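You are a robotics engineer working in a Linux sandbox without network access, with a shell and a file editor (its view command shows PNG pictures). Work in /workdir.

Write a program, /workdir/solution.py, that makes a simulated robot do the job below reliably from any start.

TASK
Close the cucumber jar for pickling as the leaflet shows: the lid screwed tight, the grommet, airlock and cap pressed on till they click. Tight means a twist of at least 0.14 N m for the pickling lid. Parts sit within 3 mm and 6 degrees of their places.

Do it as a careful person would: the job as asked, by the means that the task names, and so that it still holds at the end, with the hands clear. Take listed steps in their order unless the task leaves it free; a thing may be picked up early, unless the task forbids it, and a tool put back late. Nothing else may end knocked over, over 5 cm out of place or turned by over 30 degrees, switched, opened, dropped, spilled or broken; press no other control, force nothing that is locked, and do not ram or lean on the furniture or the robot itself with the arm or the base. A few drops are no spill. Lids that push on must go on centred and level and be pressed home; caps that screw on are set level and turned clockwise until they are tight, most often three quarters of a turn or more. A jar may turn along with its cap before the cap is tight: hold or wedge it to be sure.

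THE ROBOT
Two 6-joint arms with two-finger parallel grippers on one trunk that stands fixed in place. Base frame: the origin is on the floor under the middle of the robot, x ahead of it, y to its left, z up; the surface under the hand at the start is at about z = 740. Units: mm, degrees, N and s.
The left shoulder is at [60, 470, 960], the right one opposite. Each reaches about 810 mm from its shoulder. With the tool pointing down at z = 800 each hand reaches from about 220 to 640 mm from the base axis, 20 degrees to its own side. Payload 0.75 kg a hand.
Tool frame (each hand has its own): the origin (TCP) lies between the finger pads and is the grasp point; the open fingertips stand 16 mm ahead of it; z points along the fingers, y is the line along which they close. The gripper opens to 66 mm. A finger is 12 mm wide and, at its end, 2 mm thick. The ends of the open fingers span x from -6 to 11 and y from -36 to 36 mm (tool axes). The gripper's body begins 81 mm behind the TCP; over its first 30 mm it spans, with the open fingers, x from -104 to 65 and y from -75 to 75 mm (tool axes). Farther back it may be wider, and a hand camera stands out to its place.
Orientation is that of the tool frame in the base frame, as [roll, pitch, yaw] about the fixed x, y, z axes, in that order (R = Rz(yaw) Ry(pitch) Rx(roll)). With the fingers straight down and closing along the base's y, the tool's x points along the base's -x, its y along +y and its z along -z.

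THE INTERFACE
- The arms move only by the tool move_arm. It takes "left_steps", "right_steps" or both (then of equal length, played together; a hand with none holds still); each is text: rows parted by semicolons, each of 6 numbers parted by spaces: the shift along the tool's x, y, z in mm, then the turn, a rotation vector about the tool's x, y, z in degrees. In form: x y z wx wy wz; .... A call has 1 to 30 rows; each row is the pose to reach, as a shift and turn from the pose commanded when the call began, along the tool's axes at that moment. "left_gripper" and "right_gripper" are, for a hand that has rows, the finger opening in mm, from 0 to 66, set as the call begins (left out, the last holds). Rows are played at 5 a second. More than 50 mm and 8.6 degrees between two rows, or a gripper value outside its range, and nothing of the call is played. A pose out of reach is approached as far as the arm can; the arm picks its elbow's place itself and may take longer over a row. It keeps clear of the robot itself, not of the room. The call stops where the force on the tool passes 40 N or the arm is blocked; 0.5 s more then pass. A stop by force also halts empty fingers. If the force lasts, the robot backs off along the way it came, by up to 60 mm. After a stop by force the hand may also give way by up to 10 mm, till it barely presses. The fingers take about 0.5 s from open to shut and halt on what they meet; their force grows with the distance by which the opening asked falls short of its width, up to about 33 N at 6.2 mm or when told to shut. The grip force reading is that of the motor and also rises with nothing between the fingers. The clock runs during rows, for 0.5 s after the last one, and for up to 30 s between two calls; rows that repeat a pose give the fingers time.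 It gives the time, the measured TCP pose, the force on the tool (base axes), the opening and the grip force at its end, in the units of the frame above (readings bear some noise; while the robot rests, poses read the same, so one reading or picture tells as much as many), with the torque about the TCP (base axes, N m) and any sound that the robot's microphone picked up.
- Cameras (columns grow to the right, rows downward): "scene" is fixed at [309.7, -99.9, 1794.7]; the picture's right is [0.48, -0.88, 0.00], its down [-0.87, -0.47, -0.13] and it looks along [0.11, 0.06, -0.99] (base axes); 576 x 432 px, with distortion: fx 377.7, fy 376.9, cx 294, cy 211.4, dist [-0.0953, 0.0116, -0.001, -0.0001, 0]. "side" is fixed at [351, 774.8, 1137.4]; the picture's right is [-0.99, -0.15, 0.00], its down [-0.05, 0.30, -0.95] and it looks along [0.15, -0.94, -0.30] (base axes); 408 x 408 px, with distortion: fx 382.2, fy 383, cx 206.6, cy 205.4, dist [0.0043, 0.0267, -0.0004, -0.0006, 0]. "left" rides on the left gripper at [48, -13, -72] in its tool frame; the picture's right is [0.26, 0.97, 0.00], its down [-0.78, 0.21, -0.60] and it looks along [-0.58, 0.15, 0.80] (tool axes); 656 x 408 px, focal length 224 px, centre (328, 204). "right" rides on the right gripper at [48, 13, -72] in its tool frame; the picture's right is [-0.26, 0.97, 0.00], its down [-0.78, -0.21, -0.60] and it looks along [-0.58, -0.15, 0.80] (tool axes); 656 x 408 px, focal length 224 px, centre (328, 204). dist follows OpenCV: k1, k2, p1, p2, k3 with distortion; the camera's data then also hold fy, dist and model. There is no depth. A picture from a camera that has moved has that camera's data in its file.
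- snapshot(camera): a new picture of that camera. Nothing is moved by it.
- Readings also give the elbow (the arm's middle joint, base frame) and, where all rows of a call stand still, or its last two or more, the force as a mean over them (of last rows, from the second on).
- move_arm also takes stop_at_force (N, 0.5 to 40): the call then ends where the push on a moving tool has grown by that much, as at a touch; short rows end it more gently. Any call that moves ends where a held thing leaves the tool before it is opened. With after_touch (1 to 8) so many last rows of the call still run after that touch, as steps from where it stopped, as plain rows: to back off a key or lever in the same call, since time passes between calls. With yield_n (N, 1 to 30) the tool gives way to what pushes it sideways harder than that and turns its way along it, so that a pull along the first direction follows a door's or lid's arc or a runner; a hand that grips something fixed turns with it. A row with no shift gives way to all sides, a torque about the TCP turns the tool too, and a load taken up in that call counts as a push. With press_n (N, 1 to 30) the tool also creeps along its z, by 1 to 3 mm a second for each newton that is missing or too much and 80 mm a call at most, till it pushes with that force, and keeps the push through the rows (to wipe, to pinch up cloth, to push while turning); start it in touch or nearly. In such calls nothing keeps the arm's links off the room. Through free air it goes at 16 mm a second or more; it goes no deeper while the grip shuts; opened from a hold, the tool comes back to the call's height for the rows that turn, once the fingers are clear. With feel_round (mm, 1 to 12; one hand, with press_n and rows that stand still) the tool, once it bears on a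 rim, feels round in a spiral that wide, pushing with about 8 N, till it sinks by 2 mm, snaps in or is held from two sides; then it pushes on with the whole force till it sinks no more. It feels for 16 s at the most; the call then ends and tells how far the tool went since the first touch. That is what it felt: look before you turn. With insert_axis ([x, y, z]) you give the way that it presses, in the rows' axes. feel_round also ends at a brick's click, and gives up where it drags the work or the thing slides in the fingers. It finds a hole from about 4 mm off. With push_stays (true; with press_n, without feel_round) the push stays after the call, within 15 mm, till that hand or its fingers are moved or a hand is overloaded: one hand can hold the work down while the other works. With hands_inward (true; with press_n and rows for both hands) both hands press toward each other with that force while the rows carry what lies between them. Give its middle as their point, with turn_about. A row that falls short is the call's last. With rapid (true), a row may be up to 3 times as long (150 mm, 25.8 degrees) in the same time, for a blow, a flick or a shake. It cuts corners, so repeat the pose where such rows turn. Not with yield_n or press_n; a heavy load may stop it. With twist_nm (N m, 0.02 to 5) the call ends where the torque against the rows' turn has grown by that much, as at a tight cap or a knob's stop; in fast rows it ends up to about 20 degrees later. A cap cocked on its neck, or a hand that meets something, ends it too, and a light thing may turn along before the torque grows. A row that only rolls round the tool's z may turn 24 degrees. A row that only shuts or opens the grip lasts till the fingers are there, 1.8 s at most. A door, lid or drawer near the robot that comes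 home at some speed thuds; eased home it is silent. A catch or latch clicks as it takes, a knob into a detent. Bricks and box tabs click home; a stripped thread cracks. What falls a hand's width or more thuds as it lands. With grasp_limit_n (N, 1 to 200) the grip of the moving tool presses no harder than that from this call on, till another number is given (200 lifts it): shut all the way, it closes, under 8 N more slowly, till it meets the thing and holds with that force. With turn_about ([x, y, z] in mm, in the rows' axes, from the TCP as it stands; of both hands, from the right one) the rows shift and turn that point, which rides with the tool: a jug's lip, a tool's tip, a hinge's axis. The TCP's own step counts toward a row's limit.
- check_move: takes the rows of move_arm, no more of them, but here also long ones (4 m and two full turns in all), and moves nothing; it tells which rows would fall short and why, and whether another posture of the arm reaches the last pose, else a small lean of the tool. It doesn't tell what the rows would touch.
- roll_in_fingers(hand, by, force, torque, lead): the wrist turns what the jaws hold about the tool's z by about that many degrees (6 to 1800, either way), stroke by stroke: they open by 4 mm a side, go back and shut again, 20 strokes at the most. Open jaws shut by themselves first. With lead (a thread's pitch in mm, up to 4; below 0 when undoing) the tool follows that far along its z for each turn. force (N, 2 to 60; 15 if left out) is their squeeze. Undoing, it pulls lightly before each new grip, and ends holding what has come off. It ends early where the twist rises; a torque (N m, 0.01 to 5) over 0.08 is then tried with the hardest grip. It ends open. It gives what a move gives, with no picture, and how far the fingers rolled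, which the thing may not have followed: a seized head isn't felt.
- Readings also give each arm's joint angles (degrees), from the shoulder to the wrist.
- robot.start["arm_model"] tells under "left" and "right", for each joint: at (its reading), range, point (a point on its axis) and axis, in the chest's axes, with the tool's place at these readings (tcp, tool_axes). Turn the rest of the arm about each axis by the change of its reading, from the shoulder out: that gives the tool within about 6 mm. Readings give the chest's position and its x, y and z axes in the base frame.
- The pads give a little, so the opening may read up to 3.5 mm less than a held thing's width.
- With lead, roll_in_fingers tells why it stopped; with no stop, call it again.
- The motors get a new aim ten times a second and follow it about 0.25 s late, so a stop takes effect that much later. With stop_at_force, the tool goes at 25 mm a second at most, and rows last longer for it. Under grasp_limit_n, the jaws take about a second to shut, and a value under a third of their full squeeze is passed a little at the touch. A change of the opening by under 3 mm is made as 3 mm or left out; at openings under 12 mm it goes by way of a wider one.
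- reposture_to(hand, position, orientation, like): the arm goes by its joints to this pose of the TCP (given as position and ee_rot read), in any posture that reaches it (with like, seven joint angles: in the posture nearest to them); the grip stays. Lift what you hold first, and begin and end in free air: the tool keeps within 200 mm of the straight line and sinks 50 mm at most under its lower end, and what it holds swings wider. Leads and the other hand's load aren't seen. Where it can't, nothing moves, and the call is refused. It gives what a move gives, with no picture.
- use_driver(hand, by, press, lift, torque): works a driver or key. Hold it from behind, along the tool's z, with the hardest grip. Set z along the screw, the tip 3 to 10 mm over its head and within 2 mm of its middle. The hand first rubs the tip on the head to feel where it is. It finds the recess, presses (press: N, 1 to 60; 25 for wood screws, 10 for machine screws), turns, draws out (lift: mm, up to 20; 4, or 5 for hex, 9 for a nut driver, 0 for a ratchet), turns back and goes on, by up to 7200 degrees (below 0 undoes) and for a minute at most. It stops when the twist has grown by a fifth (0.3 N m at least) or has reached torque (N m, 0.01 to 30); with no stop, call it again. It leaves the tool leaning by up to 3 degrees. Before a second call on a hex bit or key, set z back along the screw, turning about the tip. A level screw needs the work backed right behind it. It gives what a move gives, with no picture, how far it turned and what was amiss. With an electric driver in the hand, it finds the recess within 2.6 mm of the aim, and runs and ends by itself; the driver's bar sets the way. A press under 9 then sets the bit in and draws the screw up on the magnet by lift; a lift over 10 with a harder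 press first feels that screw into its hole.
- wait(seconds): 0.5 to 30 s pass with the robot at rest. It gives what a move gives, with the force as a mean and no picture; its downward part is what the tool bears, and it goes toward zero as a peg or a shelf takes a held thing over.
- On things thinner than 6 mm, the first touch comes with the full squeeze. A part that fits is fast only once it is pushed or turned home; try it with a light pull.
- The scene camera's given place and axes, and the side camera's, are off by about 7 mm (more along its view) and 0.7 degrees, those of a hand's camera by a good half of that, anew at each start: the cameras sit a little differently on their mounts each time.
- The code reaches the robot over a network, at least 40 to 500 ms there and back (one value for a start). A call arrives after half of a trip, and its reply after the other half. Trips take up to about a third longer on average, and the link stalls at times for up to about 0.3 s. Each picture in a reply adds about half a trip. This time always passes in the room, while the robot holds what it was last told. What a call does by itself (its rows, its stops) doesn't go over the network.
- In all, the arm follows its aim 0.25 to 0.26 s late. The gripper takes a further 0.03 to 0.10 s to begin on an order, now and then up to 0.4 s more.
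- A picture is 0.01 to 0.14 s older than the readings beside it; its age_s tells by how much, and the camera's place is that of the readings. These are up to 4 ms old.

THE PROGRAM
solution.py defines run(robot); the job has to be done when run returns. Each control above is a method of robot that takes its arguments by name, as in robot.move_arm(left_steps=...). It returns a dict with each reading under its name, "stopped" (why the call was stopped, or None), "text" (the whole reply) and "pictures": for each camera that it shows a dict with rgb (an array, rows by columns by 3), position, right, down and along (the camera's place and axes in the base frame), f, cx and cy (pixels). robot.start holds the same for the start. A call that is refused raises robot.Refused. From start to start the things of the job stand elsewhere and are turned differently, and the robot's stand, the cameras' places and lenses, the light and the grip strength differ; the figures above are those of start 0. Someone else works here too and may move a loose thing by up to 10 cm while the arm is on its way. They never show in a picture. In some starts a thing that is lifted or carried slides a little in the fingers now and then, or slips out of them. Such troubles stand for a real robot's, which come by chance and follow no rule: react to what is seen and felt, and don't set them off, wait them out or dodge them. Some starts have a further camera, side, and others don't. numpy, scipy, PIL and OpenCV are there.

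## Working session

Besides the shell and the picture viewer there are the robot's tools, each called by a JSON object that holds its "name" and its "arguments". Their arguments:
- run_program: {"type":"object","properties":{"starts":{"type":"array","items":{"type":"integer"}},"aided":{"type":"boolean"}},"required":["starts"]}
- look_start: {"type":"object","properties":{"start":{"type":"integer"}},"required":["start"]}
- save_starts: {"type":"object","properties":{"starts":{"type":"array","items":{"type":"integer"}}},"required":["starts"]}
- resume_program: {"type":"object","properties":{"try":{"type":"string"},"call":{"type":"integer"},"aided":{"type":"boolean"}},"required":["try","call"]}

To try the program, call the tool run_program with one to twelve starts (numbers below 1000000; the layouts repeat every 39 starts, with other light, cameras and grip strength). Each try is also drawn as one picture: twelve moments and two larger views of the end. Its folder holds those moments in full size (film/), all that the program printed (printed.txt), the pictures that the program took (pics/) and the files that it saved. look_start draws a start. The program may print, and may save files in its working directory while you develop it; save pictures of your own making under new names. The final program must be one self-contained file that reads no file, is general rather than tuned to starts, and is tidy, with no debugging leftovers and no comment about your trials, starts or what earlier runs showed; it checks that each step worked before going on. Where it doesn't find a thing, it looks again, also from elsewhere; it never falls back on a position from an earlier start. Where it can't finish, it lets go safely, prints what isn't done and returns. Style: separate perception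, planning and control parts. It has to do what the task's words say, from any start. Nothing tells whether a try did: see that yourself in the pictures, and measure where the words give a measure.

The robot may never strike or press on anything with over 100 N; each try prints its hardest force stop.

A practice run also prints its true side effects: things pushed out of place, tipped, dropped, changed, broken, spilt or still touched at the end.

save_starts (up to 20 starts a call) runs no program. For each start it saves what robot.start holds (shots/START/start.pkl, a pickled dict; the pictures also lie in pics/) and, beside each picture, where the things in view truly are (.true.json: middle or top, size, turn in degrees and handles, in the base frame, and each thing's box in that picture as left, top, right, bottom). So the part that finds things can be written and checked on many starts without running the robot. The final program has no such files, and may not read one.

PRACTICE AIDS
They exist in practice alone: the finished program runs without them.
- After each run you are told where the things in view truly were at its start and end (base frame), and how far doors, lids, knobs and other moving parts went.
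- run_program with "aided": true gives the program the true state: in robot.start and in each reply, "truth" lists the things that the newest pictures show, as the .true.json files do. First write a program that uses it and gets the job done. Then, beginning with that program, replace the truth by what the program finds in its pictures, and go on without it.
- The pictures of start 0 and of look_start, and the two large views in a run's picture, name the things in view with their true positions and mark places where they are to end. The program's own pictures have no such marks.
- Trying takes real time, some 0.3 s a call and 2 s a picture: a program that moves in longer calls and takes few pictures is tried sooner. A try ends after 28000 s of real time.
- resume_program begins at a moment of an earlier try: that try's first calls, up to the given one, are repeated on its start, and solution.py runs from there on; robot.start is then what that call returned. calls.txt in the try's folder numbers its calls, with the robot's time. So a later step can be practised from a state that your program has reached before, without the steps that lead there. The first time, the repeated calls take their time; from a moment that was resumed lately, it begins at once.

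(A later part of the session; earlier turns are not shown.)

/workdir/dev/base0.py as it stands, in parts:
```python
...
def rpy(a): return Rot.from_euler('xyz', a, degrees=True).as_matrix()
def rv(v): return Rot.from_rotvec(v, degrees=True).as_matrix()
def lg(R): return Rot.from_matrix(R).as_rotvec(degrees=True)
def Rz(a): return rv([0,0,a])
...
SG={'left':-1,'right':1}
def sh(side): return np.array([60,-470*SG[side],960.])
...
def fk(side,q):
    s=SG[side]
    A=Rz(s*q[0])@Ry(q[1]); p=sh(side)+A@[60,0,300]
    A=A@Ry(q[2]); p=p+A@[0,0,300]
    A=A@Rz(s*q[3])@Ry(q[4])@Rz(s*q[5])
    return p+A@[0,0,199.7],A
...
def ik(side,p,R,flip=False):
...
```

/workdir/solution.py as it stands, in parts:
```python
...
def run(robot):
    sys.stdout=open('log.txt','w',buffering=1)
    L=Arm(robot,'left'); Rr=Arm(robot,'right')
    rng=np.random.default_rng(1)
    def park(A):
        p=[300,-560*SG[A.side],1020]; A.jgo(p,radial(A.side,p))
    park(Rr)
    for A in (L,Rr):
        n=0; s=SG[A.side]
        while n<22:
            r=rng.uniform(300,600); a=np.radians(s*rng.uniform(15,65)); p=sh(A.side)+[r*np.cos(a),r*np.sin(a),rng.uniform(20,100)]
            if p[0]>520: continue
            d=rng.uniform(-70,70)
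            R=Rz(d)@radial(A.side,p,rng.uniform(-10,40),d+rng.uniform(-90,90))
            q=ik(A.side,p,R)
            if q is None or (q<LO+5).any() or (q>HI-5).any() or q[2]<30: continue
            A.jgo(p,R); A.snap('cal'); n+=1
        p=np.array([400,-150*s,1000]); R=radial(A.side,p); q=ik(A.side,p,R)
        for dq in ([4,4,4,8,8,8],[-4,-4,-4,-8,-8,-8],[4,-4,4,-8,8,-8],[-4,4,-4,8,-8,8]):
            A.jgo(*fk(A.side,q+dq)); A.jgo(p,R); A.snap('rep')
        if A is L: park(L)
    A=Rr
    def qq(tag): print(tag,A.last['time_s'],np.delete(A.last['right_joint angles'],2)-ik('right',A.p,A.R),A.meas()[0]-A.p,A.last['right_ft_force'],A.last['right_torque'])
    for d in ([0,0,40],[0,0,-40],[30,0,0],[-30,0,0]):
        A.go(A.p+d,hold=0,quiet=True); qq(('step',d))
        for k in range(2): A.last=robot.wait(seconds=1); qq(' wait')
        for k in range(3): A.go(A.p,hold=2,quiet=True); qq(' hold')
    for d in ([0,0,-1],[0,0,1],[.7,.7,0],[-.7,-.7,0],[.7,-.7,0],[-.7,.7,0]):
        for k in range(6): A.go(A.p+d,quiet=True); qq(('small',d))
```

{"name": "run_program", "arguments": {"starts": [0,10,37], "aided": true}}

```text
start 0: the program ran to its end; ended at 247 s after 174 calls; force stops 0; side effects: none; picture: runs/006_start0/film.png
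truly, at the start (base frame, mm): cucumber jar middle [415.0, -274.0, 822.0], turned -85.0 degrees; pickle press middle [490.0, 63.0, 759.0], turned -114.0 degrees; pickling weight middle [455.0, 194.0, 757.0], turned -97.0 degrees; airlock float middle [346.0, -361.0, 761.0], turned 143.0 degrees; pickling lid middle [605.0, 208.0, 758.0], turned 75.0 degrees; grommet middle [382.0, 87.0, 748.0], turned -148.0 degrees; airlock middle [564.0, -119.0, 757.0], turned 45.0 degrees; airlock cap middle [358.0, -95.0, 746.0], turned -89.0 degrees; airlock block middle [550.0, -250.0, 754.0], turned -90.0 degrees
truly, at the end (base frame, mm): cucumber jar middle [415.0, -274.0, 822.0], turned -85.0 degrees; pickle press middle [490.0, 63.0, 759.0], turned -114.0 degrees; pickling weight middle [455.0, 194.0, 757.0], turned -97.0 degrees; airlock float middle [346.0, -361.0, 761.0], turned 143.0 degrees; pickling lid middle [605.0, 208.0, 758.0], turned 75.0 degrees; grommet middle [382.0, 87.0, 748.0], turned -148.0 degrees; airlock middle [564.0, -119.0, 757.0], turned 45.0 degrees; airlock cap middle [358.0, -95.0, 746.0], turned -89.0 degrees; airlock block middle [550.0, -250.0, 754.0], turned -90.0 degrees; pinwheel middle [400.0, 806.0, 755.0], turned 11.0 degrees; pinwheel middle [480.0, 806.0, 755.0], turned -100.0 degrees; pinwheel middle [400.0, 884.0, 755.0], turned -45.0 degrees; baking sheet middle [480.0, 845.0, 744.0], turned -90.0 degrees; pinwheel middle [560.0, 806.0, 755.0], turned 8.0 degrees

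start 10: the program ran to its end; ended at 221 s after 174 calls; force stops 0; side effects: none; picture: runs/006_start10/film.png
truly, at the start (base frame, mm): cucumber jar middle [572.0, -77.0, 822.0], turned 169.0 degrees; pickle press middle [552.0, 41.0, 759.0], turned 105.0 degrees; pickling weight middle [349.0, 41.0, 757.0], turned 142.0 degrees; airlock float middle [385.0, -59.0, 761.0], turned 3.0 degrees; pickling lid middle [501.0, 311.0, 758.0], turned -103.0 degrees; grommet middle [473.0, -85.0, 748.0], turned -56.0 degrees; airlock middle [390.0, -144.0, 757.0], turned -56.0 degrees; airlock cap middle [620.0, -212.0, 746.0], turned 92.0 degrees; airlock block middle [500.0, -200.0, 754.0], turned -90.0 degrees
truly, at the end (base frame, mm): cucumber jar middle [572.0, -77.0, 822.0], turned 169.0 degrees; pickle press middle [552.0, 41.0, 759.0], turned 105.0 degrees; pickling weight middle [349.0, 41.0, 757.0], turned 142.0 degrees; airlock float middle [385.0, -59.0, 761.0], turned 3.0 degrees; pickling lid middle [501.0, 311.0, 758.0], turned -103.0 degrees; grommet middle [473.0, -85.0, 748.0], turned -56.0 degrees; airlock middle [390.0, -144.0, 757.0], turned -56.0 degrees; airlock cap middle [620.0, -212.0, 746.0], turned 92.0 degrees; airlock block middle [500.0, -200.0, 754.0], turned -90.0 degrees; pinwheel middle [430.0, 856.0, 755.0], turned -100.0 degrees; pinwheel middle [510.0, 856.0, 755.0], turned 8.0 degrees

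start 37: the program ran to its end; ended at 283 s after 174 calls; force stops 0; side effects: none; picture: runs/006_start37/film.png
truly, at the start (base frame, mm): cucumber jar middle [501.0, -141.0, 822.0], turned -97.0 degrees; pickle press middle [414.0, -21.0, 759.0], turned -178.0 degrees; pickling weight middle [416.0, 104.0, 757.0], turned -156.0 degrees; airlock float middle [394.0, -175.0, 761.0], turned 149.0 degrees; pickling lid middle [590.0, 125.0, 758.0], turned -84.0 degrees; grommet middle [360.0, -359.0, 748.0], turned -12.0 degrees; airlock middle [379.0, -117.0, 757.0], turned -84.0 degrees; airlock cap middle [611.0, -5.0, 746.0], turned 82.0 degrees; airlock block middle [550.0, -250.0, 754.0], turned -90.0 degrees
truly, at the end (base frame, mm): cucumber jar middle [574.0, -106.0, 823.0], turned -99.0 degrees; pickle press middle [414.0, -21.0, 759.0], turned -178.0 degrees; pickling weight middle [416.0, 104.0, 757.0], turned -156.0 degrees; airlock float middle [394.0, -175.0, 761.0], turned 149.0 degrees; pickling lid middle [590.0, 125.0, 758.0], turned -84.0 degrees; grommet middle [360.0, -359.0, 748.0], turned -12.0 degrees; airlock middle [380.0, -118.0, 757.0], turned -81.0 degrees; airlock cap middle [611.0, -5.0, 746.0], turned 82.0 degrees; airlock block middle [550.0, -250.0, 754.0], turned -90.0 degrees; pickling leaflet middle [767.0, -141.0, 873.0], turned -94.0 degrees; pinwheel middle [480.0, 806.0, 755.0], turned -100.0 degrees; baking sheet middle [480.0, 845.0, 744.0], turned -90.0 degrees
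```

```bash
cd /workdir; grep -A70 "('step', \[0, 0, 40" runs/006_start0/log.txt | cut -c1-130 | awk 'NR<=12 || NR>24' | sed "s/('small', //"; cat > dev/pnp.py <<'E'
import sys; sys.path.insert(0,'dev')
from base0 import *
import glob
from scipy.optimize import least_squares
PROF={'cucumber jar':[(44,0),(47,4),(47,135),(42,148),(42,165)],'pickle press':[(36,0),(36,4),(6.5,35),(4,39)],'pickling weight':[(33,0),(33,14),(15,34)],
'airlock float':[(11.5,0),(11.5,41)],'pickling lid':[(46,0),(46,18),(20,36)],'grommet':[(8,0),(13,8),(13,17)],'airlock cap':[(20,0),(20,11.5)]}
a=np.linspace(0,2*np.pi,90)
def pts(t):
    c=np.r_[t['centre'][:2],t['foot_top_z'][0]]
    if t['name']=='airlock block':
        return c+np.array([[x,y,z] for x in(-35,35) for y in(-30,30) for z in(0,28)])@Rz(t['yaw']).T
    return np.vstack([c+np.c_[r*np.cos(a),r*np.sin(a),0*a+z] for r,z in PROF[t['name']]])
def solve(s):
    c=s['pic']; R0=np.c_[c['right'],c['down'],c['along']]; p0=np.array(c['position'])
    T=[t for t in s['truth'] if 'box' in t and (t['name'] in PROF or t['name']=='airlock block')]
    if len(T)<5: return None
    P=[pts(t) for t in T]
    def res(x):
        R=rv(x[3:])@R0; p=p0+x[:3]; o=[]
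        for t,X in zip(T,P):
            Y=(X-p)@R; u=Y[:,:2]/Y[:,2:]*c['f']+[c['cx'],c['cy']]
            o+=list(np.r_[u.min(0),u.max(0)-1]-t['box'])
        return np.array(o)
    r=least_squares(res,np.zeros(6),loss='soft_l1'); r=least_squares(res,r.x,loss='cauchy',f_scale=.7)
    n=(abs(r.fun)<1.2).sum()
    if n<15: return None
    return p0+r.x[:3],rv(r.x[3:])@R0,n,len(r.fun)
if __name__=='__main__':
  for d in sys.argv[1:]:
    out=[]
    for f in sorted(glob.glob(d+'/s*.pkl')):
        s=pickle.load(open(f,'rb')); o=solve(s)
        if o is None: continue
        side=s['cam']; c=s['pic']; R0=np.c_[c['right'],c['down'],c['along']]
        out.append(dict(side=side,tag=s['tag'],q=np.delete(s['read'][side+'_joint angles'],2),tp=np.array(s['read'][side+'_position']),tR=rpy(s['read'][side+'_ee_rot']),p0=np.array(c['position']),R0=R0,p=o[0],R=o[1],n=o[2],f=f))
    pickle.dump(out,open(d+'/poses.pk','wb'))
E
python3 dev/pnp.py runs/006_start*; python3 - <<'E'
import sys; sys.path.insert(0,'dev')
from base0 import *
np.set_printoptions(precision=1)
for o in pickle.load(open('runs/006_start10/poses.pk','rb')):
    E=o['R']@o['R0'].T; tcp=o['p']+E@(o['tp']-o['p0']); A=Rz(SG[o['side']]*o['q'][0])
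    if o['side']=='right': print(o['side'][0],o['tag'],o['n'],o['q'].round(),'dtcp',A.T@(tcp-o['tp']),'rot',A.T@lg(E))
E
```

```text
('step', [0, 0, 40]) 176.1 [-0.16  1.03  0.64  0.1  -0.27  0.1 ] [  0.7  -1.  -11.5] [-0.9, -0.4, -1.5] [0.01, -0.05, -0.05]
 wait 177.8 [-0.16  0.93  0.54  0.1  -0.17  0.1 ] [  0.8  -1.1 -10.3] [-0.3, 0.4, -1.8] [0.02, -0.06, 0.01]
 wait 179.5 [-0.16  0.93  0.44  0.2  -0.17  0.1 ] [ 0.8 -0.9 -9.8] [0.2, 0.2, -1.1] [-0.01, -0.04, -0.03]
 hold 180.8 [-0.16  0.93  0.44  0.2  -0.17  0.1 ] [ 0.8 -1.  -9.6] [-0.5, 0.0, -2.1] [0.04, -0.06, -0.05]
 hold 182.1 [-0.16  0.93  0.34  0.2  -0.17  0.1 ] [ 0.8 -1.  -9.2] [0.2, 0.1, -2.2] [0.07, -0.08, -0.02]
 hold 183.3 [-0.16  0.83  0.34  0.2  -0.07  0.1 ] [ 0.9 -0.7 -8.5] [0.4, -1.0, -2.3] [0.03, -0.06, -0.04]
('step', [0, 0, -40]) 184.4 [-0.16  0.85 -0.88  0.2   0.34  0.1 ] [ 2.3  0.6 -2.7] [3.5, 3.7, 0.9] [-0.03, 0.03, -0.02]
 wait 186.1 [-0.16  0.85 -0.68  0.2   0.24 -0.  ] [ 2.1  0.6 -3.2] [3.6, 3.0, 1.2] [-0.04, 0.03, -0.01]
 wait 187.8 [-0.16  0.85 -0.68  0.2   0.24 -0.  ] [ 1.8  0.6 -3.1] [3.0, 2.9, 1.0] [-0.04, 0.05, -0.04]
 hold 189.1 [-0.16  0.75 -0.58  0.2   0.14 -0.  ] [ 1.8  0.6 -3.4] [3.7, 3.5, 1.5] [-0.06, 0.02, -0.03]
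 hold 190.4 [-0.16  0.75 -0.58  0.2   0.14 -0.  ] [ 1.7  0.6 -3.4] [3.1, 2.3, 0.8] [-0.05, 0.04, -0.04]
 hold 191.6 [-0.16  0.75 -0.48  0.2   0.14 -0.  ] [ 1.6  0.5 -3.5] [2.8, 2.4, 0.8] [-0.01, 0.0, 0.0]
[0, 0, -1]) 208.9 [-0.06  0.84 -0.46  0.2   0.22 -0.3 ] [ 1.   0.8 -4.5] [1.7, 3.2, 1.3] [-0.03, 0.02, 0.02]
[0, 0, -1]) 210.1 [-0.06  0.82 -0.63  0.2   0.2  -0.3 ] [ 1.3  1.2 -3.5] [2.2, 2.6, 0.7] [-0.03, 0.03, 0.02]
[0, 0, -1]) 211.1 [-0.06  0.81 -0.6   0.2   0.09 -0.3 ] [ 1.4  1.4 -3.6] [3.7, 3.2, 1.7] [-0.03, 0.05, 0.05]
[0, 0, -1]) 212.2 [-0.06  0.79 -0.57  0.2   0.17 -0.3 ] [ 1.2  1.3 -3.4] [4.1, 2.9, 1.3] [-0.05, 0.04, 0.01]
[0, 0, -1]) 213.3 [-0.06  0.78 -0.73  0.2   0.25 -0.2 ] [ 1.3  1.4 -2.4] [2.0, 2.1, 0.3] [-0.05, 0.03, 0.01]
[0, 0, -1]) 214.4 [-0.06  0.66 -0.4   0.2  -0.06 -0.2 ] [ 1.2  1.  -3.9] [3.5, 2.9, 0.1] [-0.05, 0.06, 0.03]
[0, 0, 1]) 215.5 [-0.06  0.68 -0.23  0.2  -0.25 -0.2 ] [ 1.2  1.  -4.9] [1.7, 0.9, 0.4] [0.06, -0.04, 0.01]
[0, 0, 1]) 216.6 [-0.06  0.69 -0.07  0.2  -0.23 -0.2 ] [ 0.7  0.5 -5.8] [0.5, 0.7, -1.2] [0.05, -0.05, -0.01]
[0, 0, 1]) 217.7 [-0.06  0.71  0.1   0.2  -0.11 -0.2 ] [ 0.   0.3 -6.3] [-1.0, -0.5, -1.7] [0.03, -0.01, 0.0]
[0, 0, 1]) 218.8 [-0.06  0.72  0.27  0.2  -0.2  -0.2 ] [-0.3 -0.  -7.1] [-0.4, -0.2, -0.9] [0.03, -0.04, 0.02]
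[0, 0, 1]) 219.9 [-0.06  0.74  0.24  0.2  -0.08 -0.2 ] [-0.5 -0.4 -7.1] [0.1, 0.1, -0.7] [0.01, 0.01, 0.02]
[0, 0, 1]) 221.0 [-0.06  0.75  0.42  0.2  -0.06 -0.2 ] [-0.7 -0.6 -7.8] [-1.1, -0.9, -2.0] [0.01, -0.03, -0.02]
[0.7, 0.7, 0]) 222.1 [-0.07  0.53  0.35  0.2   0.02 -0.2 ] [-0.9 -0.9 -5.9] [-2.0, -2.7, -1.6] [0.01, -0.01, 0.02]
[0.7, 0.7, 0]) 223.1 [-0.07  0.32  0.39  0.2  -0.01 -0.21] [-0.9 -1.  -3.9] [-2.8, -2.7, -2.9] [0.05, -0.01, 0.04]
[0.7, 0.7, 0]) 224.2 [-0.08  0.1   0.32  0.2  -0.03 -0.21] [-1.2 -1.  -2.3] [-3.0, -3.1, -1.9] [0.01, -0.04, 0.02]
[0.7, 0.7, 0]) 225.3 [-0.08 -0.11  0.36  0.2  -0.05 -0.21] [-1.  -1.  -0.6] [-3.7, -3.8, -2.1] [0.01, -0.04, 0.05]
[0.7, 0.7, 0]) 226.4 [-0.08 -0.23  0.51  0.2  -0.08 -0.22] [-1.4 -1.4 -0.2] [-3.3, -2.7, -2.8] [-0.02, -0.01, 0.03]
[0.7, 0.7, 0]) 227.4 [-0.09 -0.25  0.25  0.2  -0.   -0.22] [-1.2 -1.3  0.5] [-3.9, -3.4, -0.8] [0.0, -0.04, 0.03]
[-0.7, -0.7, 0]) 228.5 [-0.08  0.07 -0.09  0.2   0.12 -0.22] [-0.4 -0.5  0.5] [-2.2, -2.8, -0.7] [-0.01, -0.01, 0.02]
[-0.7, -0.7, 0]) 229.6 [-0.08  0.29 -0.44  0.2   0.15 -0.21] [0.5 0.4 0.5] [1.4, 1.3, 1.6] [-0.03, 0.02, 0.01]
[-0.7, -0.7, 0]) 230.7 [-0.08  0.4  -0.58  0.2   0.17 -0.21] [ 1.3  1.  -0.4] [2.2, 1.5, 1.2] [-0.06, -0.01, 0.1]
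[-0.7, -0.7, 0]) 231.8 [-0.07  0.62 -0.51  0.2   0.19 -0.21] [ 1.2  1.  -2.3] [2.6, 3.6, 1.4] [-0.02, 0.01, 0.04]
[-0.7, -0.7, 0]) 232.8 [-0.07  0.83 -0.45  0.2   0.02 -0.2 ] [ 1.3  1.3 -4.7] [2.5, 2.2, 1.0] [0.04, 0.0, -0.01]
[-0.7, -0.7, 0]) 233.9 [-0.06  1.05 -0.48  0.2   0.14 -0.2 ] [ 0.9  1.2 -5.7] [5.0, 4.3, 1.0] [-0.04, 0.05, 0.02]
[0.7, -0.7, 0]) 235.0 [ 0.06  1.04 -0.47  0.2   0.13 -0.08] [ 0.2  1.9 -5.7] [2.7, 1.8, 0.1] [0.0, 0.01, 0.04]
[0.7, -0.7, 0]) 236.1 [ 0.18  1.03 -0.46  0.2   0.13  0.04] [-0.6  2.5 -5.6] [2.9, 2.7, 0.4] [0.01, 0.01, 0.02]
[0.7, -0.7, 0]) 237.2 [ 0.3   0.93 -0.45  0.2   0.12  0.16] [-1.2  3.1 -5.5] [3.2, 3.4, 0.7] [-0.01, 0.04, -0.03]
[0.7, -0.7, 0]) 238.3 [ 0.12  0.92 -0.34  0.2   0.12  0.19] [-0.5  2.3 -5.7] [3.7, 4.9, 1.0] [-0.02, 0.02, -0.07]
[0.7, -0.7, 0]) 239.4 [ 0.24  0.91 -0.32  0.2   0.11  0.21] [-1.1  2.7 -5.6] [3.0, 3.0, -0.1] [-0.02, -0.03, -0.06]
[0.7, -0.7, 0]) 240.4 [ 0.16  0.9  -0.31  0.2   0.11  0.23] [-0.5  2.1 -5.5] [1.7, 1.7, -0.3] [0.01, -0.02, -0.03]
[-0.7, 0.7, 0]) 241.5 [ 0.04  0.91 -0.32  0.2   0.11  0.11] [ 0.2  1.3 -5.4] [2.4, 2.5, 0.6] [0.0, 0.03, -0.05]
[-0.7, 0.7, 0]) 242.6 [-0.08  0.82 -0.34  0.2   0.02 -0.11] [ 1.   0.6 -5.4] [2.4, 3.7, 0.1] [-0.04, 0.07, -0.03]
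[-0.7, 0.7, 0]) 243.7 [-0.2   0.83 -0.35  0.2   0.02 -0.24] [ 1.7 -0.1 -5.3] [2.4, 1.3, 0.9] [-0.06, -0.01, 0.03]
[-0.7, 0.7, 0]) 244.8 [-0.32  0.83 -0.26  0.2   0.03 -0.36] [ 2.3 -0.8 -5.3] [4.2, 3.0, -0.3] [-0.03, 0.01, 0.04]
[-0.7, 0.7, 0]) 245.8 [-0.44  0.84 -0.27  0.2   0.03 -0.38] [ 2.7 -1.2 -5.2] [2.2, 2.4, -0.2] [-0.02, 0.04, 0.02]
[-0.7, 0.7, 0]) 246.9 [-0.36  0.85 -0.28  0.2   0.04 -0.3 ] [ 2.2 -0.9 -5.3] [2.4, 2.1, -0.4] [0.0, -0.01, 0.06]
```

```bash
cd /workdir; python3 - <<'E'
import sys; sys.path.insert(0,'dev')
from pnp import *
s=pickle.load(open('runs/006_start10/s030.pkl','rb'))
print([(t['name'],t.get('box')) for t in s['truth']])
print(len(pickle.load(open('runs/006_start10/poses.pk','rb'))))
E
ls runs/006_start10/pics | sed -n 1,14p
```

```text
[('cucumber jar', None), ('pickle press', None), ('pickling weight', None), ('airlock float', None), ('pickling lid', None), ('grommet', None), ('airlock', None), ('airlock cap', None), ('pinwheel', None), ('airlock block', None), ('pinwheel', None), ('pinwheel', None)]
0
000_left.json
000_left.png
000_right.json
000_right.png
000_scene.json
000_scene.png
000_side.json
000_side.png
004_left.json
004_left.png
006_left.json
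006_left.png
008_left.json
008_left.png
```

```bash
cd /workdir
cat > dev/vis0.py <<'E'
import sys; sys.path.insert(0,'dev')
from base0 import *
import cv2, glob
from scipy.optimize import least_squares
class View:
    def __init__(s,pic):
        s.rgb=pic['rgb']; s.img=cv2.GaussianBlur(s.rgb.astype(np.float32),(0,0),.6)
        u,_,v=np.linalg.svd(np.c_[pic['right'],pic['down'],pic['along']]); s.R=u@v; s.p=np.array(pic['position'],float)
        s.f=np.array([pic['f'],pic.get('fy',pic['f'])]); s.c=np.array([pic['cx'],pic['cy']])-.5
    def cam(s,Y): return Y[...,:2]/np.maximum(Y[...,2:],1)*s.f+s.c
    def project(s,X): return s.cam((X-s.p)@s.R)
    def at(s,uv,img=None):
        uv=uv.astype(np.float32); m=uv.reshape(uv.shape[0],-1,2)
        o=cv2.remap(s.img if img is None else img,m,None,cv2.INTER_LINEAR,borderMode=cv2.BORDER_REPLICATE)
        return o.reshape(uv.shape[:-1]+o.shape[2:])
def outline(prof,eye,step):
    """prof closed CCW polygon (r,z). returns vertex idx, frac, angle, tangent, contour flag"""
    P=np.array(prof,float); D=np.roll(P,-1,0)-P; L=np.hypot(*D.T); N=np.c_[D[:,1],-D[:,0]]/L[:,None]
    er,ea=np.hypot(*eye[:2]),np.arctan2(eye[1],eye[0]); out=[]
    for i,(r,z) in enumerate(P):
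        if r>0:
            a=np.linspace(0,2*np.pi,int(np.clip(2*np.pi*r/step,16,120)),endpoint=False)
            fa,fb=[n[0]*(er*np.cos(a)-r)+n[1]*(eye[2]-z)>0 for n in (N[i-1],N[i])]
            convex=D[i-1,0]*D[i,1]-D[i-1,1]*D[i,0]>0
            k=fa|fb if convex else fa&fb
            if min(L[i],L[i-1])<2.2 and not (abs(N[i][1])>.99 or abs(N[i-1][1])>.99): k&=fa^fb
            b=a[k]+ea; out.append(np.c_[0*b+i,0*b,b,-np.sin(b),np.cos(b),0*b,(fa^fb)[k]])
        if N[i,0]>.3:
            c=(N[i,0]*r-N[i,1]*(eye[2]-z))/(N[i,0]*er)
            if abs(c)<1:
                m=int(L[i]/step); t=(np.arange(m)+.5)/max(m,1)
                for b in (ea+np.arccos(c),ea-np.arccos(c)):
                    out.append(np.c_[0*t+i,t,0*t+b,np.tile(np.array([D[i,0]*np.cos(b),D[i,0]*np.sin(b),D[i,1]])/L[i],(m,1)),0*t+1])
    S=np.vstack(out); X=place(prof,S)
    ras=np.zeros((int(P[:,1].max()*4)+9,int(P[:,0].max()*4)+9),np.uint8); cv2.fillPoly(ras,[np.round(P*4+[0,4]).astype(np.int32)],1); ras=cv2.erode(ras,np.ones((3,3)))
    d=eye-X; d/=np.linalg.norm(d,axis=1)[:,None]
    Y=X[:,None]+d[:,None]*np.arange(1,np.hypot(P[:,1].max(),2*P[:,0].max()),1.2)[None,:,None]
    hid=ras[np.clip(np.round(Y[...,2]*4+4).astype(int),0,ras.shape[0]-1),np.clip(np.round(np.hypot(Y[...,0],Y[...,1])*4).astype(int),0,ras.shape[1]-1)].any(1)
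    return S[~hid]
def place(prof,S):
    P=np.array(prof,float); i=S[:,0].astype(int); rz=P[i]+(P[(i+1)%len(P)]-P[i])*S[:,1:2]
    return np.c_[rz[:,0]*np.cos(S[:,2]),rz[:,0]*np.sin(S[:,2]),rz[:,1]]
def edges(v,X,T,w):
    uv=v.project(X); t=v.project(X+T*.5)-uv; t/=np.linalg.norm(t,axis=1)[:,None]+1e-9; n=t[:,::-1]*[1,-1]
    k=np.arange(-w-1,w+1.01,.5)
    pr=sum(v.at(uv[:,None]+n[:,None]*k[None,:,None]+t[:,None]*o) for o in(-1,0,1))/3
    g=np.linalg.norm(pr[:,2:]-pr[:,:-2],axis=2); k=k[1:-1]
    peak=(g[:,1:-1]>=g[:,2:])&(g[:,1:-1]>=g[:,:-2])
    j=np.argmax(peak*g[:,1:-1]*np.exp(-.5*(k[1:-1]/w)**2),1)+1; r=np.arange(len(j))
    a,b,c=g[r,j-1],g[r,j],g[r,j+1]; off=k[j]+.25*(a-c)/np.minimum(a-2*b+c,-1e-6)
    h,wd=v.img.shape[:2]
    ok=peak.any(1)&(uv>w+2).all(1)&(uv<np.array([wd,h])-w-3).all(1)&(b>3)
    return uv+n*np.clip(off,-w,w)[:,None],n,ok*np.minimum(b/15,1)
DIM=dict(lid=[46.,45.,18.,20.,36.,8.3],weight=[32.5,15.,15.,34.,8.],press=[36.,4.,6.5,35.,4.,39.],grommet=[8.5,8.,13.,17.,5.],float=[11.5,42.],cap=[20.,11.,19.,12.])
def prof(n,d):
    if n=='lid': return [(d[5],0),(d[0],0),(d[1],d[2]),(d[3],d[2]),(d[3],d[4]),(d[5],d[4])]
    if n=='weight': return [(d[4],0),(d[0],0),(d[0],d[1]),(d[2],d[1]),(d[2],d[3]),(d[4],d[3])]
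    if n=='press': return [(0,0),(d[0],0),(d[0],d[1]),(d[2],d[1]),(d[2],d[3]),(d[4],d[5]),(0,d[5])]
    if n=='grommet': return [(d[4],0),(d[0],0),(d[0],d[1]),(d[2],d[1]),(d[2],d[3]),(d[4],d[3])]
    if n=='float': return [(0,0),(d[0],0),(d[0],d[1]),(0,d[1])]
    if n=='cap': return [(0,0),(d[0],0),(d[0],d[1]),(d[2],d[3]),(0,d[3])]
def masks(v):
    h,s,val=cv2.split(cv2.cvtColor(v.img/255,cv2.COLOR_RGB2HSV))
    return dict(cap=((h<10)|(h>340))&(s>.5)&(val>.25),float=(h>41)&(h<62)&(s>.68)&(val>.3),press=(h>105)&(h<150)&(s>.4)&(val>.15),weight=(h>175)&(h<220)&(s>.2)&(val>.3),lid=(s<.15)&(val>.45),grommet=val<.17)
def fingers(files,side):
    S=[pickle.load(open(f,'rb')) for f in files]
    m=np.percentile([s['pic']['rgb'].max(2) for s in S if s['cam']==side],60,axis=0)<72
    m=cv2.morphologyEx(m.astype(np.uint8),cv2.MORPH_OPEN,np.ones((3,3)))
    n,lab=cv2.connectedComponents(m); m=np.isin(lab,[l for l in set(lab[-1]) if l])
    return cv2.dilate(m.astype(np.uint8),np.ones((7,7))).astype(np.float32)
def things(s): return {t['name'].split()[-1]:np.r_[t['centre'][:2],740.] for t in s['truth'] if t['name'].split()[-1] in DIM}
def coarse(v,T,fm):
    M=masks(v); C=[]
    for n,c in T.items():
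        P=np.array(prof(n,DIM[n])); c=c+[0,0,P[:,1].max()*(.5 if n in('float','cap','grommet') else .15 if n=='press' else .3)]; Y=(c-v.p)@v.R
        if Y[2]<30: continue
        k,lab,st,cen=cv2.connectedComponentsWithStats((M[n]&(fm<.5)).astype(np.uint8))
        A=np.pi*(P[:,0].max()*v.f[0]/Y[2])**2
        for i in range(1,k):
            if .3*A<st[i,4]<4*A:
                d=np.r_[(cen[i]-v.c)/v.f,1]; d/=np.linalg.norm(d)
                if d@Y/np.linalg.norm(Y)>np.cos(.2): C.append((d,(c-v.p)/np.linalg.norm(c-v.p)))
    if not C: return 0
    A,B=np.array(C).transpose(1,0,2)
    r=least_squares(lambda x:np.r_[((A@(rv(x)@v.R).T-B)*57).ravel(),x/12],np.zeros(3),loss='soft_l1',f_scale=.5)
    r=least_squares(lambda x:np.r_[((A@(rv(x)@v.R).T-B)*57).ravel(),x/22],r.x,loss='cauchy',f_scale=1)
    v.R=rv(r.x)@v.R; return len(C)
def measure(v,T,fm,w):
    O=[]
    for n,c in T.items():
        Y=(c-v.p)@v.R
        if Y[2]<40: continue
        S=outline(prof(n,DIM[n]),v.p-c,Y[2]/v.f[0]*2.5); X=place(prof(n,DIM[n]),S)+c
        m,nn,wt=edges(v,X,S[:,3:6],w); wt*=v.at(v.project(X),fm)<.5; wt*=np.where(S[:,6],1,.5 if w<3 else .1)
        k=wt>0
        if k.sum()>8: O.append((n,c,S[k],m[k],nn[k],wt[k]))
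    return O
def fit(v,T,fm,ws=(8,6,4,3,2,2)):
    for w in ws:
        O=measure(v,T,fm,w)
        if not O: return O,0
        X=np.vstack([place(prof(o[0],DIM[o[0]]),o[2])+o[1] for o in O]); m,nn,wt=[np.concatenate([o[k] for o in O]) for k in(3,4,5)]
        r=least_squares(lambda x:np.r_[((v.cam((X-v.p-x[:3])@(rv(x[3:])@v.R))-m)*nn).sum(1)*wt,x[:3]/20,x[3:]/5],np.zeros(6),loss='cauchy',f_scale=w/5)
        v.p=v.p+r.x[:3]; v.R=rv(r.x[3:])@v.R
    return O,np.median(abs(r.fun[:-6]/wt))
def draw(v,O,sc=2):
    im=cv2.resize(v.rgb[:,:,::-1],None,fx=sc,fy=sc,interpolation=cv2.INTER_CUBIC)
    for o in O:
        for u in v.project(place(prof(o[0],DIM[o[0]]),o[2])+o[1]): cv2.circle(im,tuple(np.round((u+.5)*sc-.5).astype(int).tolist()),1,(255,0,255),-1)
    return im
if __name__=='__main__':
    for d in sys.argv[1:]:
        files=sorted(glob.glob(d+'/s*.pkl')); FM={k:fingers(files,k) for k in SG}; out=[]
        for f in files:
            s=pickle.load(open(f,'rb')); v=View(s['pic']); T=things(s); side=s['cam']; p0,R0=v.p,v.R
            if not coarse(v,T,FM[side]): continue
            O,e=fit(v,T,FM[side])
            if not O: continue
            cv2.imwrite(f[:-4]+'_fit.jpg',draw(v,O))
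            out.append(dict(side=side,tag=s['tag'],q=np.delete(s['read'][side+'_joint angles'],2),tp=np.array(s['read'][side+'_position']),tR=rpy(s['read'][side+'_ee_rot']),p0=p0,R0=R0,p=v.p,R=v.R,n=len(O),e=e,f=f))
        pickle.dump(out,open(d+'/poses.pk','wb'))
E
time python3 dev/vis0.py runs/006_start* runs/005_start0; python3 - <<'E'
import sys; sys.path.insert(0,'dev')
from base0 import *
np.set_printoptions(precision=1)
for o in pickle.load(open('runs/006_start10/poses.pk','rb')):
    E=o['R']@o['R0'].T; tcp=o['p']+E@(o['tp']-o['p0']); A=Rz(SG[o['side']]*o['q'][0])
    if o['n']>2: print(o['side'][0],o['tag'],o['n'],round(o['e'],2),o['q'].round().astype(int),'dtcp',A.T@(tcp-o['tp']),'rot',A.T@lg(E))
E
```

```text
l cal 6 0.45 [65 17 80 -5 81 17] dtcp [ 6.7 -5.9  1.2] rot [-0.5 -2.2  0.9]
l cal 5 0.31 [ 26  35  50  27  89 -15] dtcp [ 1.3 -9.5  3. ] rot [ 0.3 -1.5  2.1]
l cal 6 0.43 [55 11 87  0 86 18] dtcp [ 6.3 -6.8 -2.7] rot [ 0.  -2.1  1. ]
l cal 5 0.39 [ 24  -7 103   9  72 -92] dtcp [-2.9 -3.6 -2.5] rot [-1.2 -2.3  1.4]
l cal 5 0.42 [ 27   8  88 -15  70 -66] dtcp [ -0.7  -1.4 -11. ] rot [-1.9 -3.1  0.3]
l cal 4 0.32 [ 28 -13 115  22  73 -83] dtcp [ -2.8 -10.6  -2.6] rot [-0.2 -2.1  2.3]
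l cal 4 0.47 [ 28  12  78   0  74 -46] dtcp [ -6.  -12.1  -2.6] rot [-0.3 -3.5  1.7]
l cal 3 0.46 [ 56  -2  98   0  85 -54] dtcp [ 2.1 -8.1  1.4] rot [-0.4 -2.2  0.7]
l cal 5 0.43 [46  1 92  2 88  2] dtcp [ 5.2 -2.1 -1.5] rot [-0.7 -2.1  1.2]
l cal 5 0.41 [ 28  44  32  23  97 -78] dtcp [-3.4 -9.5  0.4] rot [-0.5 -1.9  1.8]
l cal 6 0.48 [52 25 67 20 69 41] dtcp [ 6.  -9.3 -3.3] rot [ 0.7 -1.8  1.6]
l cal 3 0.45 [ 34   0 100   1  80  18] dtcp [ 8.8  1.8 -2.2] rot [-1.  -1.1  0.8]
l cal 5 0.46 [ 15 -16 118  22  70   3] dtcp [ 9.6  1.  -1.1] rot [-0.6 -0.6  1.4]
l cal 5 0.41 [ 55  23  69 -19  77 -46] dtcp [  3.6 -11.5  -2.6] rot [-0.  -2.8  0.5]
l cal 4 0.42 [44 10 90 -2 80 45] dtcp [6.8 2.3 0.1] rot [-1.1 -1.3  0.9]
l cal 4 0.47 [27 -4 99  2 88 21] dtcp [ 8.6  1.6 -3.4] rot [-0.7 -1.2  0.9]
l cal 5 0.45 [ 52  -5 110 -12  45 -30] dtcp [  5.5 -14.1   0.2] rot [-0.3 -2.7  1.1]
l cal 6 0.44 [38 10 88  0 83 38] dtcp [ 4.4  4.2 -4.3] rot [-1.2 -1.9  0.8]
l cal 5 0.43 [ 44   3  98 -29  76 -32] dtcp [ 0.4 -0.5 -8.5] rot [-1.4 -3.4 -0.2]
l rep 4 0.52 [44 23 71  0 88  0] dtcp [ 3.9 -0.8 -1.1] rot [-1.2 -1.7  1.2]
l rep 5 0.57 [43 22 70  0 87  0] dtcp [ 2.1  0.3 -1.1] rot [-1.3 -2.5  0.8]
l rep 4 0.58 [44 22 71  0 87  0] dtcp [ 4.1 -1.7 -1.5] rot [-1.  -2.2  0.9]
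l rep 5 0.6 [43 23 70  0 87  0] dtcp [ 3.3 -3.9 -2.3] rot [-0.6 -2.3  1.1]
r cal 5 0.39 [ 25   0 108   1  43 -38] dtcp [-0.2 -4.4 -4.7] rot [ 1.3  2.9 -0.3]
r cal 6 0.44 [ 38  34  54   9  89 -40] dtcp [-2.9 -5.8 -2.4] rot [2.1 2.5 1.2]
r cal 4 0.21 [52 19 72 -5 80 82] dtcp [-5.9 -5.8 -4.4] rot [2.3 1.8 0.7]
r cal 6 0.43 [ 69 -12 110 -11  62 -12] dtcp [-6.6 -8.8 -7.1] rot [2.  2.9 0. ]
r cal 6 0.45 [ 41  -8 123  -1  26 -37] dtcp [ 0.7 -9.9 -7.4] rot [ 1.3  2.8 -0.3]
r cal 5 0.39 [ 40  43  37  -7 106 -34] dtcp [-3.6 -7.4 -1.6] rot [2.4 3.  0.7]
r cal 5 0.36 [ 60   8  91 -14  56 -75] dtcp [-3.  -8.9 -6.9] rot [ 0.9  3.1 -0.2]
r cal 5 0.47 [34 14 80 -1 86 11] dtcp [-3.2 -1.7 -2.3] rot [2.2 2.5 0.4]
r cal 4 0.43 [43  3 97 25 69  1] dtcp [-2.2 -2.9 -5. ] rot [2.1 1.4 1.3]
r cal 5 0.38 [ 72   0 110 -41  67  41] dtcp [-10.3 -12.1  -8.2] rot [ 1.6  2.6 -1.7]
r cal 6 0.4 [ 41  42  31   1 107  32] dtcp [-1.6 -8.5 -0.5] rot [2.9 2.9 1.5]
r cal 4 0.38 [ 28  16  71 -12  84 -59] dtcp [-0.1 -7.5 -2.9] rot [2.  3.3 0.3]
r cal 5 0.42 [ 28  34  54   1  93 -56] dtcp [-1.1 -6.4 -1.4] rot [2.2 3.  0.9]
r cal 6 0.44 [26 14 78 29 82 16] dtcp [-4.1  0.4 -0.4] rot [2.1 0.9 1.5]
r cal 4 0.54 [ 64  40  44  -7  91 -71] dtcp [ -5.9 -13.1  -5. ] rot [2.9 3.  0.7]
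r cal 3 0.31 [27 30 60  3 96 42] dtcp [-3.5 -4.5 -0.5] rot [2.9 2.2 0.7]
r cal 5 0.31 [ 47  14  91  -6  52 -57] dtcp [-2.6 -7.6 -5. ] rot [ 1.   2.9 -0.2]
r cal 4 0.36 [20  8 96 -7 69 -1] dtcp [ 5.2 -2.3  4.9] rot [ 1.5  4.5 -0.2]
r cal 5 0.46 [ 29  38  50  19  84 -76] dtcp [ 1.1 -5.6 -1.4] rot [1.8 2.6 1.6]
r cal 5 0.39 [ 33 -14 122  10  53 -94] dtcp [ 0.3 -4.5 -4.5] rot [1.6 2.3 0.3]
r cal 3 0.43 [ 50  21  66  12  72 -66] dtcp [-1.9 -4.6 -7.9] rot [1.  2.  1.2]
r rep 4 0.4 [44 23 72  0 87  0] dtcp [-5.6 -3.5 -3.1] rot [2.2 2.3 0.4]
r rep 5 0.43 [43 22 70  0 87  0] dtcp [-5.3 -3.5 -4. ] rot [2.  2.2 0.5]
r rep 4 0.39 [44 22 72  0 87  0] dtcp [-5.3 -4.7 -2.9] rot [2.2 2.3 0.6]
r rep 4 0.43 [43 23 71  0 87  0] dtcp [-5.8 -3.6 -3.7] rot [2.1 2.1 0.4]
real	0m20.074s
user	0m19.095s
sys	0m0.846s
```

View /workdir/runs/005_start0/s011_fit.jpg

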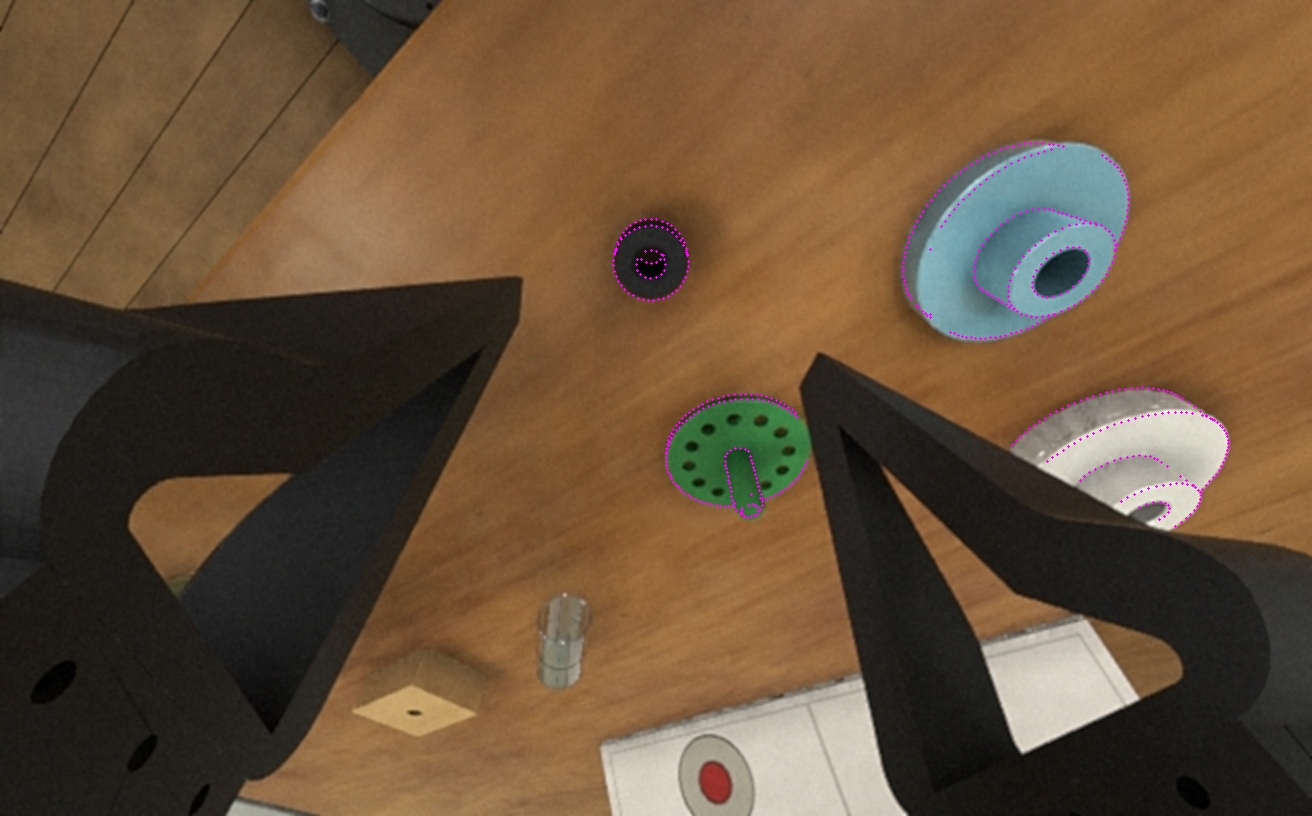

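```bash
cd /workdir; cat > dev/ba.py <<'E'
from vis0 import *
import vis0
from scipy.sparse import lil_matrix
runs=['runs/005_start0','runs/006_start0','runs/006_start10','runs/006_start37']
V=[];POS={};CAM={}
for d in runs:
    files=sorted(glob.glob(d.replace('005','006')+'/s*.pkl')); FM={k:fingers(files,k) for k in SG}; st=d.split('start')[1]
    for o in pickle.load(open(d+'/poses.pk','rb')):
        if o['n']<3 and '005' not in d or o['tag']=='leaf': continue
        s=pickle.load(open(o['f'],'rb')); v=View(s['pic']); v.p,v.R=o['p'],o['R']; v.T=things(s); v.fm=FM[o['side']]; v.st=st; v.o=o; v.d=d; V.append(v)
        CAM[st,o['side']]=np.zeros(4)
        for n in v.T: POS[st,n]=np.zeros(2)
def cam(v,Y,c):
    u=Y[...,:2]/np.maximum(Y[...,2:],1); return u*(1+c[3]*.01*np.minimum((u*u).sum(-1,keepdims=True),4))*(223.9+c[0])+[327.5+c[1],203.5+c[2]]
for n in DIM: DIM[n]=np.array(DIM[n])
for v in V: v.cam=(lambda v:lambda Y:cam(v,Y,CAM[v.st,v.o['side']]))(v)
for it,w in enumerate((4,3,3,2,2,2,2,2)):
    idx={};N=0
    for k,n in [(('d',k),len(x)) for k,x in DIM.items()]+[(('c',k),4) for k in CAM]+[(('p',k),2) for k in POS]+[(('v',i),6) for i in range(len(V))]: idx[k]=np.arange(N,N+n); N+=n
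    H=np.eye(N)*1e-2; g=np.zeros(N); E=[]
    for k in POS: H[idx['p',k],idx['p',k]]+=10; g[idx['p',k]]+=10*POS[k]
    for k in DIM: H[idx['d',k],idx['d',k]]+=3
    for i,v in enumerate(V):
        ck=(v.st,v.o['side'])
        for n,c,S,m,nn,wt in measure(v,{n:c+np.r_[POS[v.st,n],0] for n,c in v.T.items()},v.fm,w):
            def r(x):
                X=place(prof(n,DIM[n]+x[12:]),S)+c+np.r_[x[10:12],0]
                return ((cam(v,(X-v.p-x[:3])@(rv(x[3:6])@v.R),CAM[ck]+x[6:10])-m)*nn).sum(1)
            I=np.r_[idx['v',i],idx['c',ck],idx['p',(v.st,n)],idx['d',n]]; r0=r(np.zeros(len(I))); J=np.array([(r(e*1e-3)-r0)*1e3 for e in np.eye(len(I))]).T
            W=wt**2/(1+(r0/(w/4))**2); H[np.ix_(I,I)]+=J.T@(J*W[:,None]); g[I]+=J.T@(W*r0); E+=list(r0[wt>.9])
    x=-np.linalg.solve(H,g)
    for k in DIM: DIM[k]+=x[idx['d',k]]
    for k in CAM: CAM[k]+=x[idx['c',k]]
    for k in POS: POS[k]+=x[idx['p',k]]
    for i,v in enumerate(V): y=x[idx['v',i]]; v.p=v.p+y[:3]; v.R=rv(y[3:])@v.R; v.o.update(p=v.p,R=v.R,H=H[np.ix_(idx['v',i],idx['v',i])])
    print(it,np.median(np.abs(E)))
print(DIM);print(CAM)
for d in runs: pickle.dump([v.o for v in V if v.d==d],open(d+'/poses2.pk','wb'))
E
time PYTHONPATH=dev python3 dev/ba.py
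cat > dev/kin.py <<'E'
from vis0 import *
np.set_printoptions(precision=2)
def grav(q):
    a=np.radians(q[1]+11.3); b=np.radians(q[1]+q[2]); return np.sin(a),np.sin(b)
def model(o,x,mode):
    side=o['side']; q=ik(side,o['tp'],o['tR']); A=Rz(SG[side]*q[0]); t=(A.T@o['tR'])[0,2]; a,b=grav(q)
    dq=x[:6].copy()
    if 'g' in mode: dq+=[0,x[12]*a+x[13]*b+x[14]*t,x[15]*b+x[16]*t,0,x[17]*t,0]
    p,R=fk(side,q+dq)
    pc=o['tR'].T@(o['p0']-o['tp']); Rc=o['tR'].T@o['R0']
    if 'r' in mode: R=R@rv(x[9:12])
    p,R=p+R@(pc+x[6:9]),R@Rc
    if 'b' in mode: p=sh(side)+rv(x[18:21])@(p-sh(side))+x[21:24]; R=rv(x[18:21])@R
    return p,R
for d in ['runs/006_start0','runs/006_start10','runs/006_start37']:
  for side in SG:
    O=[o for o in pickle.load(open(d+'/poses2.pk','rb')) if o['side']==side and o['n']>=4]
    for mode in ('','r','rg','rgb'):
        def res(x):
            return np.r_[np.concatenate([np.r_[o['p']-m[0],lg(o['R']@m[1].T)*5] for o in O for m in [model(o,x,mode)]]),x*.05]
        r=least_squares(res,np.zeros(24),loss='soft_l1'); e=r.fun[:-24].reshape(-1,6)/[1,1,1,5,5,5]
        print(d[-7:],side[0],mode.ljust(3),len(O),'mad',np.median(abs(e),0)*1.48,*([ '\n       ',r.x[:18].round(1)] if mode=='rg' else []))
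E
PYTHONPATH=dev python3 dev/kin.py
```

```text
Traceback (most recent call last):
  File "/workdir/dev/ba.py", line 1, in <module>
    from vis0 import *
  File "/workdir/dev/vis0.py", line 3, in <module>
    import cv2, glob
ModuleNotFoundError: No module named 'cv2'

real	0m0.541s
user	0m0.545s
sys	0m0.058s
Traceback (most recent call last):
  File "/workdir/dev/kin.py", line 1, in <module>
    from vis0 import *
  File "/workdir/dev/vis0.py", line 3, in <module>
    import cv2, glob
ModuleNotFoundError: No module named 'cv2'
```

```bash
cd /workdir; time python3 dev/ba.py; python3 dev/kin.py
```

```text
0 0.398580554618365
1 0.2471237446891239
2 0.20888702442115498
3 0.18085765665264567
4 0.16225923542300633
5 0.15753674397537465
6 0.15545924614400486
7 0.15524038566969434
{'lid': array([46.04, 46.72, 17.23, 20.7 , 35.05,  8.11]), 'weight': array([33.96, 13.28, 14.64, 33.48,  7.29]), 'press': array([35.98,  2.83,  6.75, 35.91,  5.02, 38.3 ]), 'grommet': array([ 6.96,  8.54, 12.85, 16.09,  5.29]), 'float': array([11.22, 40.19]), 'cap': array([19.27, 11.56, 19.38, 11.52])}
{('0', 'left'): array([-0.69, -0.08, -0.71, -0.11]), ('0', 'right'): array([-1.41,  0.54, -1.04, -0.14]), ('10', 'left'): array([0.93, 0.05, 0.12, 0.1 ]), ('10', 'right'): array([ 0.89,  0.18, -0.86,  0.17]), ('37', 'left'): array([ 0.35,  0.14, -1.12,  0.25]), ('37', 'right'): array([-0.03,  0.05,  0.33, -0.07])}
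_start0 l     24 mad [0.62 0.82 0.69 0.16 0.18 0.07]
_start0 l r   24 mad [0.55 0.8  0.39 0.09 0.09 0.09]
_start0 l rg  24 mad [0.46 0.84 0.57 0.09 0.08 0.08] 
        [  0.1 -10.9   3.8  -0.7   0.4   0.1  -1.6  -2.6   1.2   0.    0.3  -0.1  -0.5  11.4   0.4  -4.3  -0.2  -0. ]
_start0 l rgb 24 mad [0.54 0.84 0.61 0.07 0.09 0.04]
_start0 r     20 mad [2.55 2.83 2.24 0.34 0.34 0.17]
_start0 r r   20 mad [2.62 2.78 2.49 0.29 0.28 0.16]
_start0 r rg  20 mad [2.92 2.31 1.93 0.26 0.29 0.15] 
        [-0.2 -2.1  3.1  1.2 -1.4  2.4  3.  -3.4 -3.5 -0.1  0.3  2.4  0.5  1.   1.7 -2.1 -2.3  1.3]
_start0 r rgb 20 mad [1.   2.65 1.21 0.24 0.21 0.14]
start10 l     21 mad [0.79 1.27 1.62 0.23 0.2  0.14]
start10 l r   21 mad [0.8  1.25 1.7  0.12 0.12 0.09]
start10 l rg  21 mad [0.82 1.63 0.58 0.13 0.12 0.1 ] 
        [ 0.4 -0.5 -0.5  0.2 -2.2  0.8 -2.4 -3.8  2.8 -0.3 -0.1 -0.8  0.7 -1.   0.5  2.  -1.1  0.9]
start10 l rgb 21 mad [0.61 0.71 0.39 0.13 0.13 0.09]
start10 r     23 mad [1.15 1.29 1.29 0.46 0.26 0.14]
start10 r r   23 mad [1.38 1.05 1.02 0.26 0.25 0.11]
start10 r rg  23 mad [1.28 1.11 0.9  0.22 0.24 0.11] 
        [-1.4  7.6 -9.   2.   2.6 -1.1  2.  -2.4  3.7 -0.7  0.3 -1.1 -0.  -6.9 -1.2  8.   2.1 -0.8]
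start10 r rgb 23 mad [1.41 0.84 0.5  0.15 0.19 0.09]
start37 l     20 mad [1.17 1.19 1.03 0.17 0.3  0.1 ]
start37 l r   20 mad [1.18 1.18 1.23 0.12 0.2  0.1 ]
start37 l rg  20 mad [1.27 1.42 1.14 0.13 0.22 0.09] 
        [-0.6  0.4 -0.   0.8  0.7 -0.1  4.1  0.7 -3.5  0.1 -0.3  0.1 -0.2  0.   0.3 -0.3 -0.1 -0.3]
start37 l rgb 20 mad [0.61 0.53 1.05 0.13 0.12 0.07]
start37 r     22 mad [1.21 1.48 1.08 0.18 0.2  0.07]
start37 r r   22 mad [1.24 1.53 1.06 0.24 0.22 0.08]
start37 r rg  22 mad [1.3  1.61 0.75 0.23 0.19 0.09] 
        [-2.2  6.  -7.4  4.4  2.7 -1.9  4.3 -2.7 -0.5 -0.  -0.1 -1.9 -0.2 -5.  -1.1  6.3  2.  -1.2]
start37 r rgb 22 mad [0.52 0.78 0.57 0.07 0.11 0.05]
real	0m21.342s
user	0m20.293s
sys	0m1.021s
```

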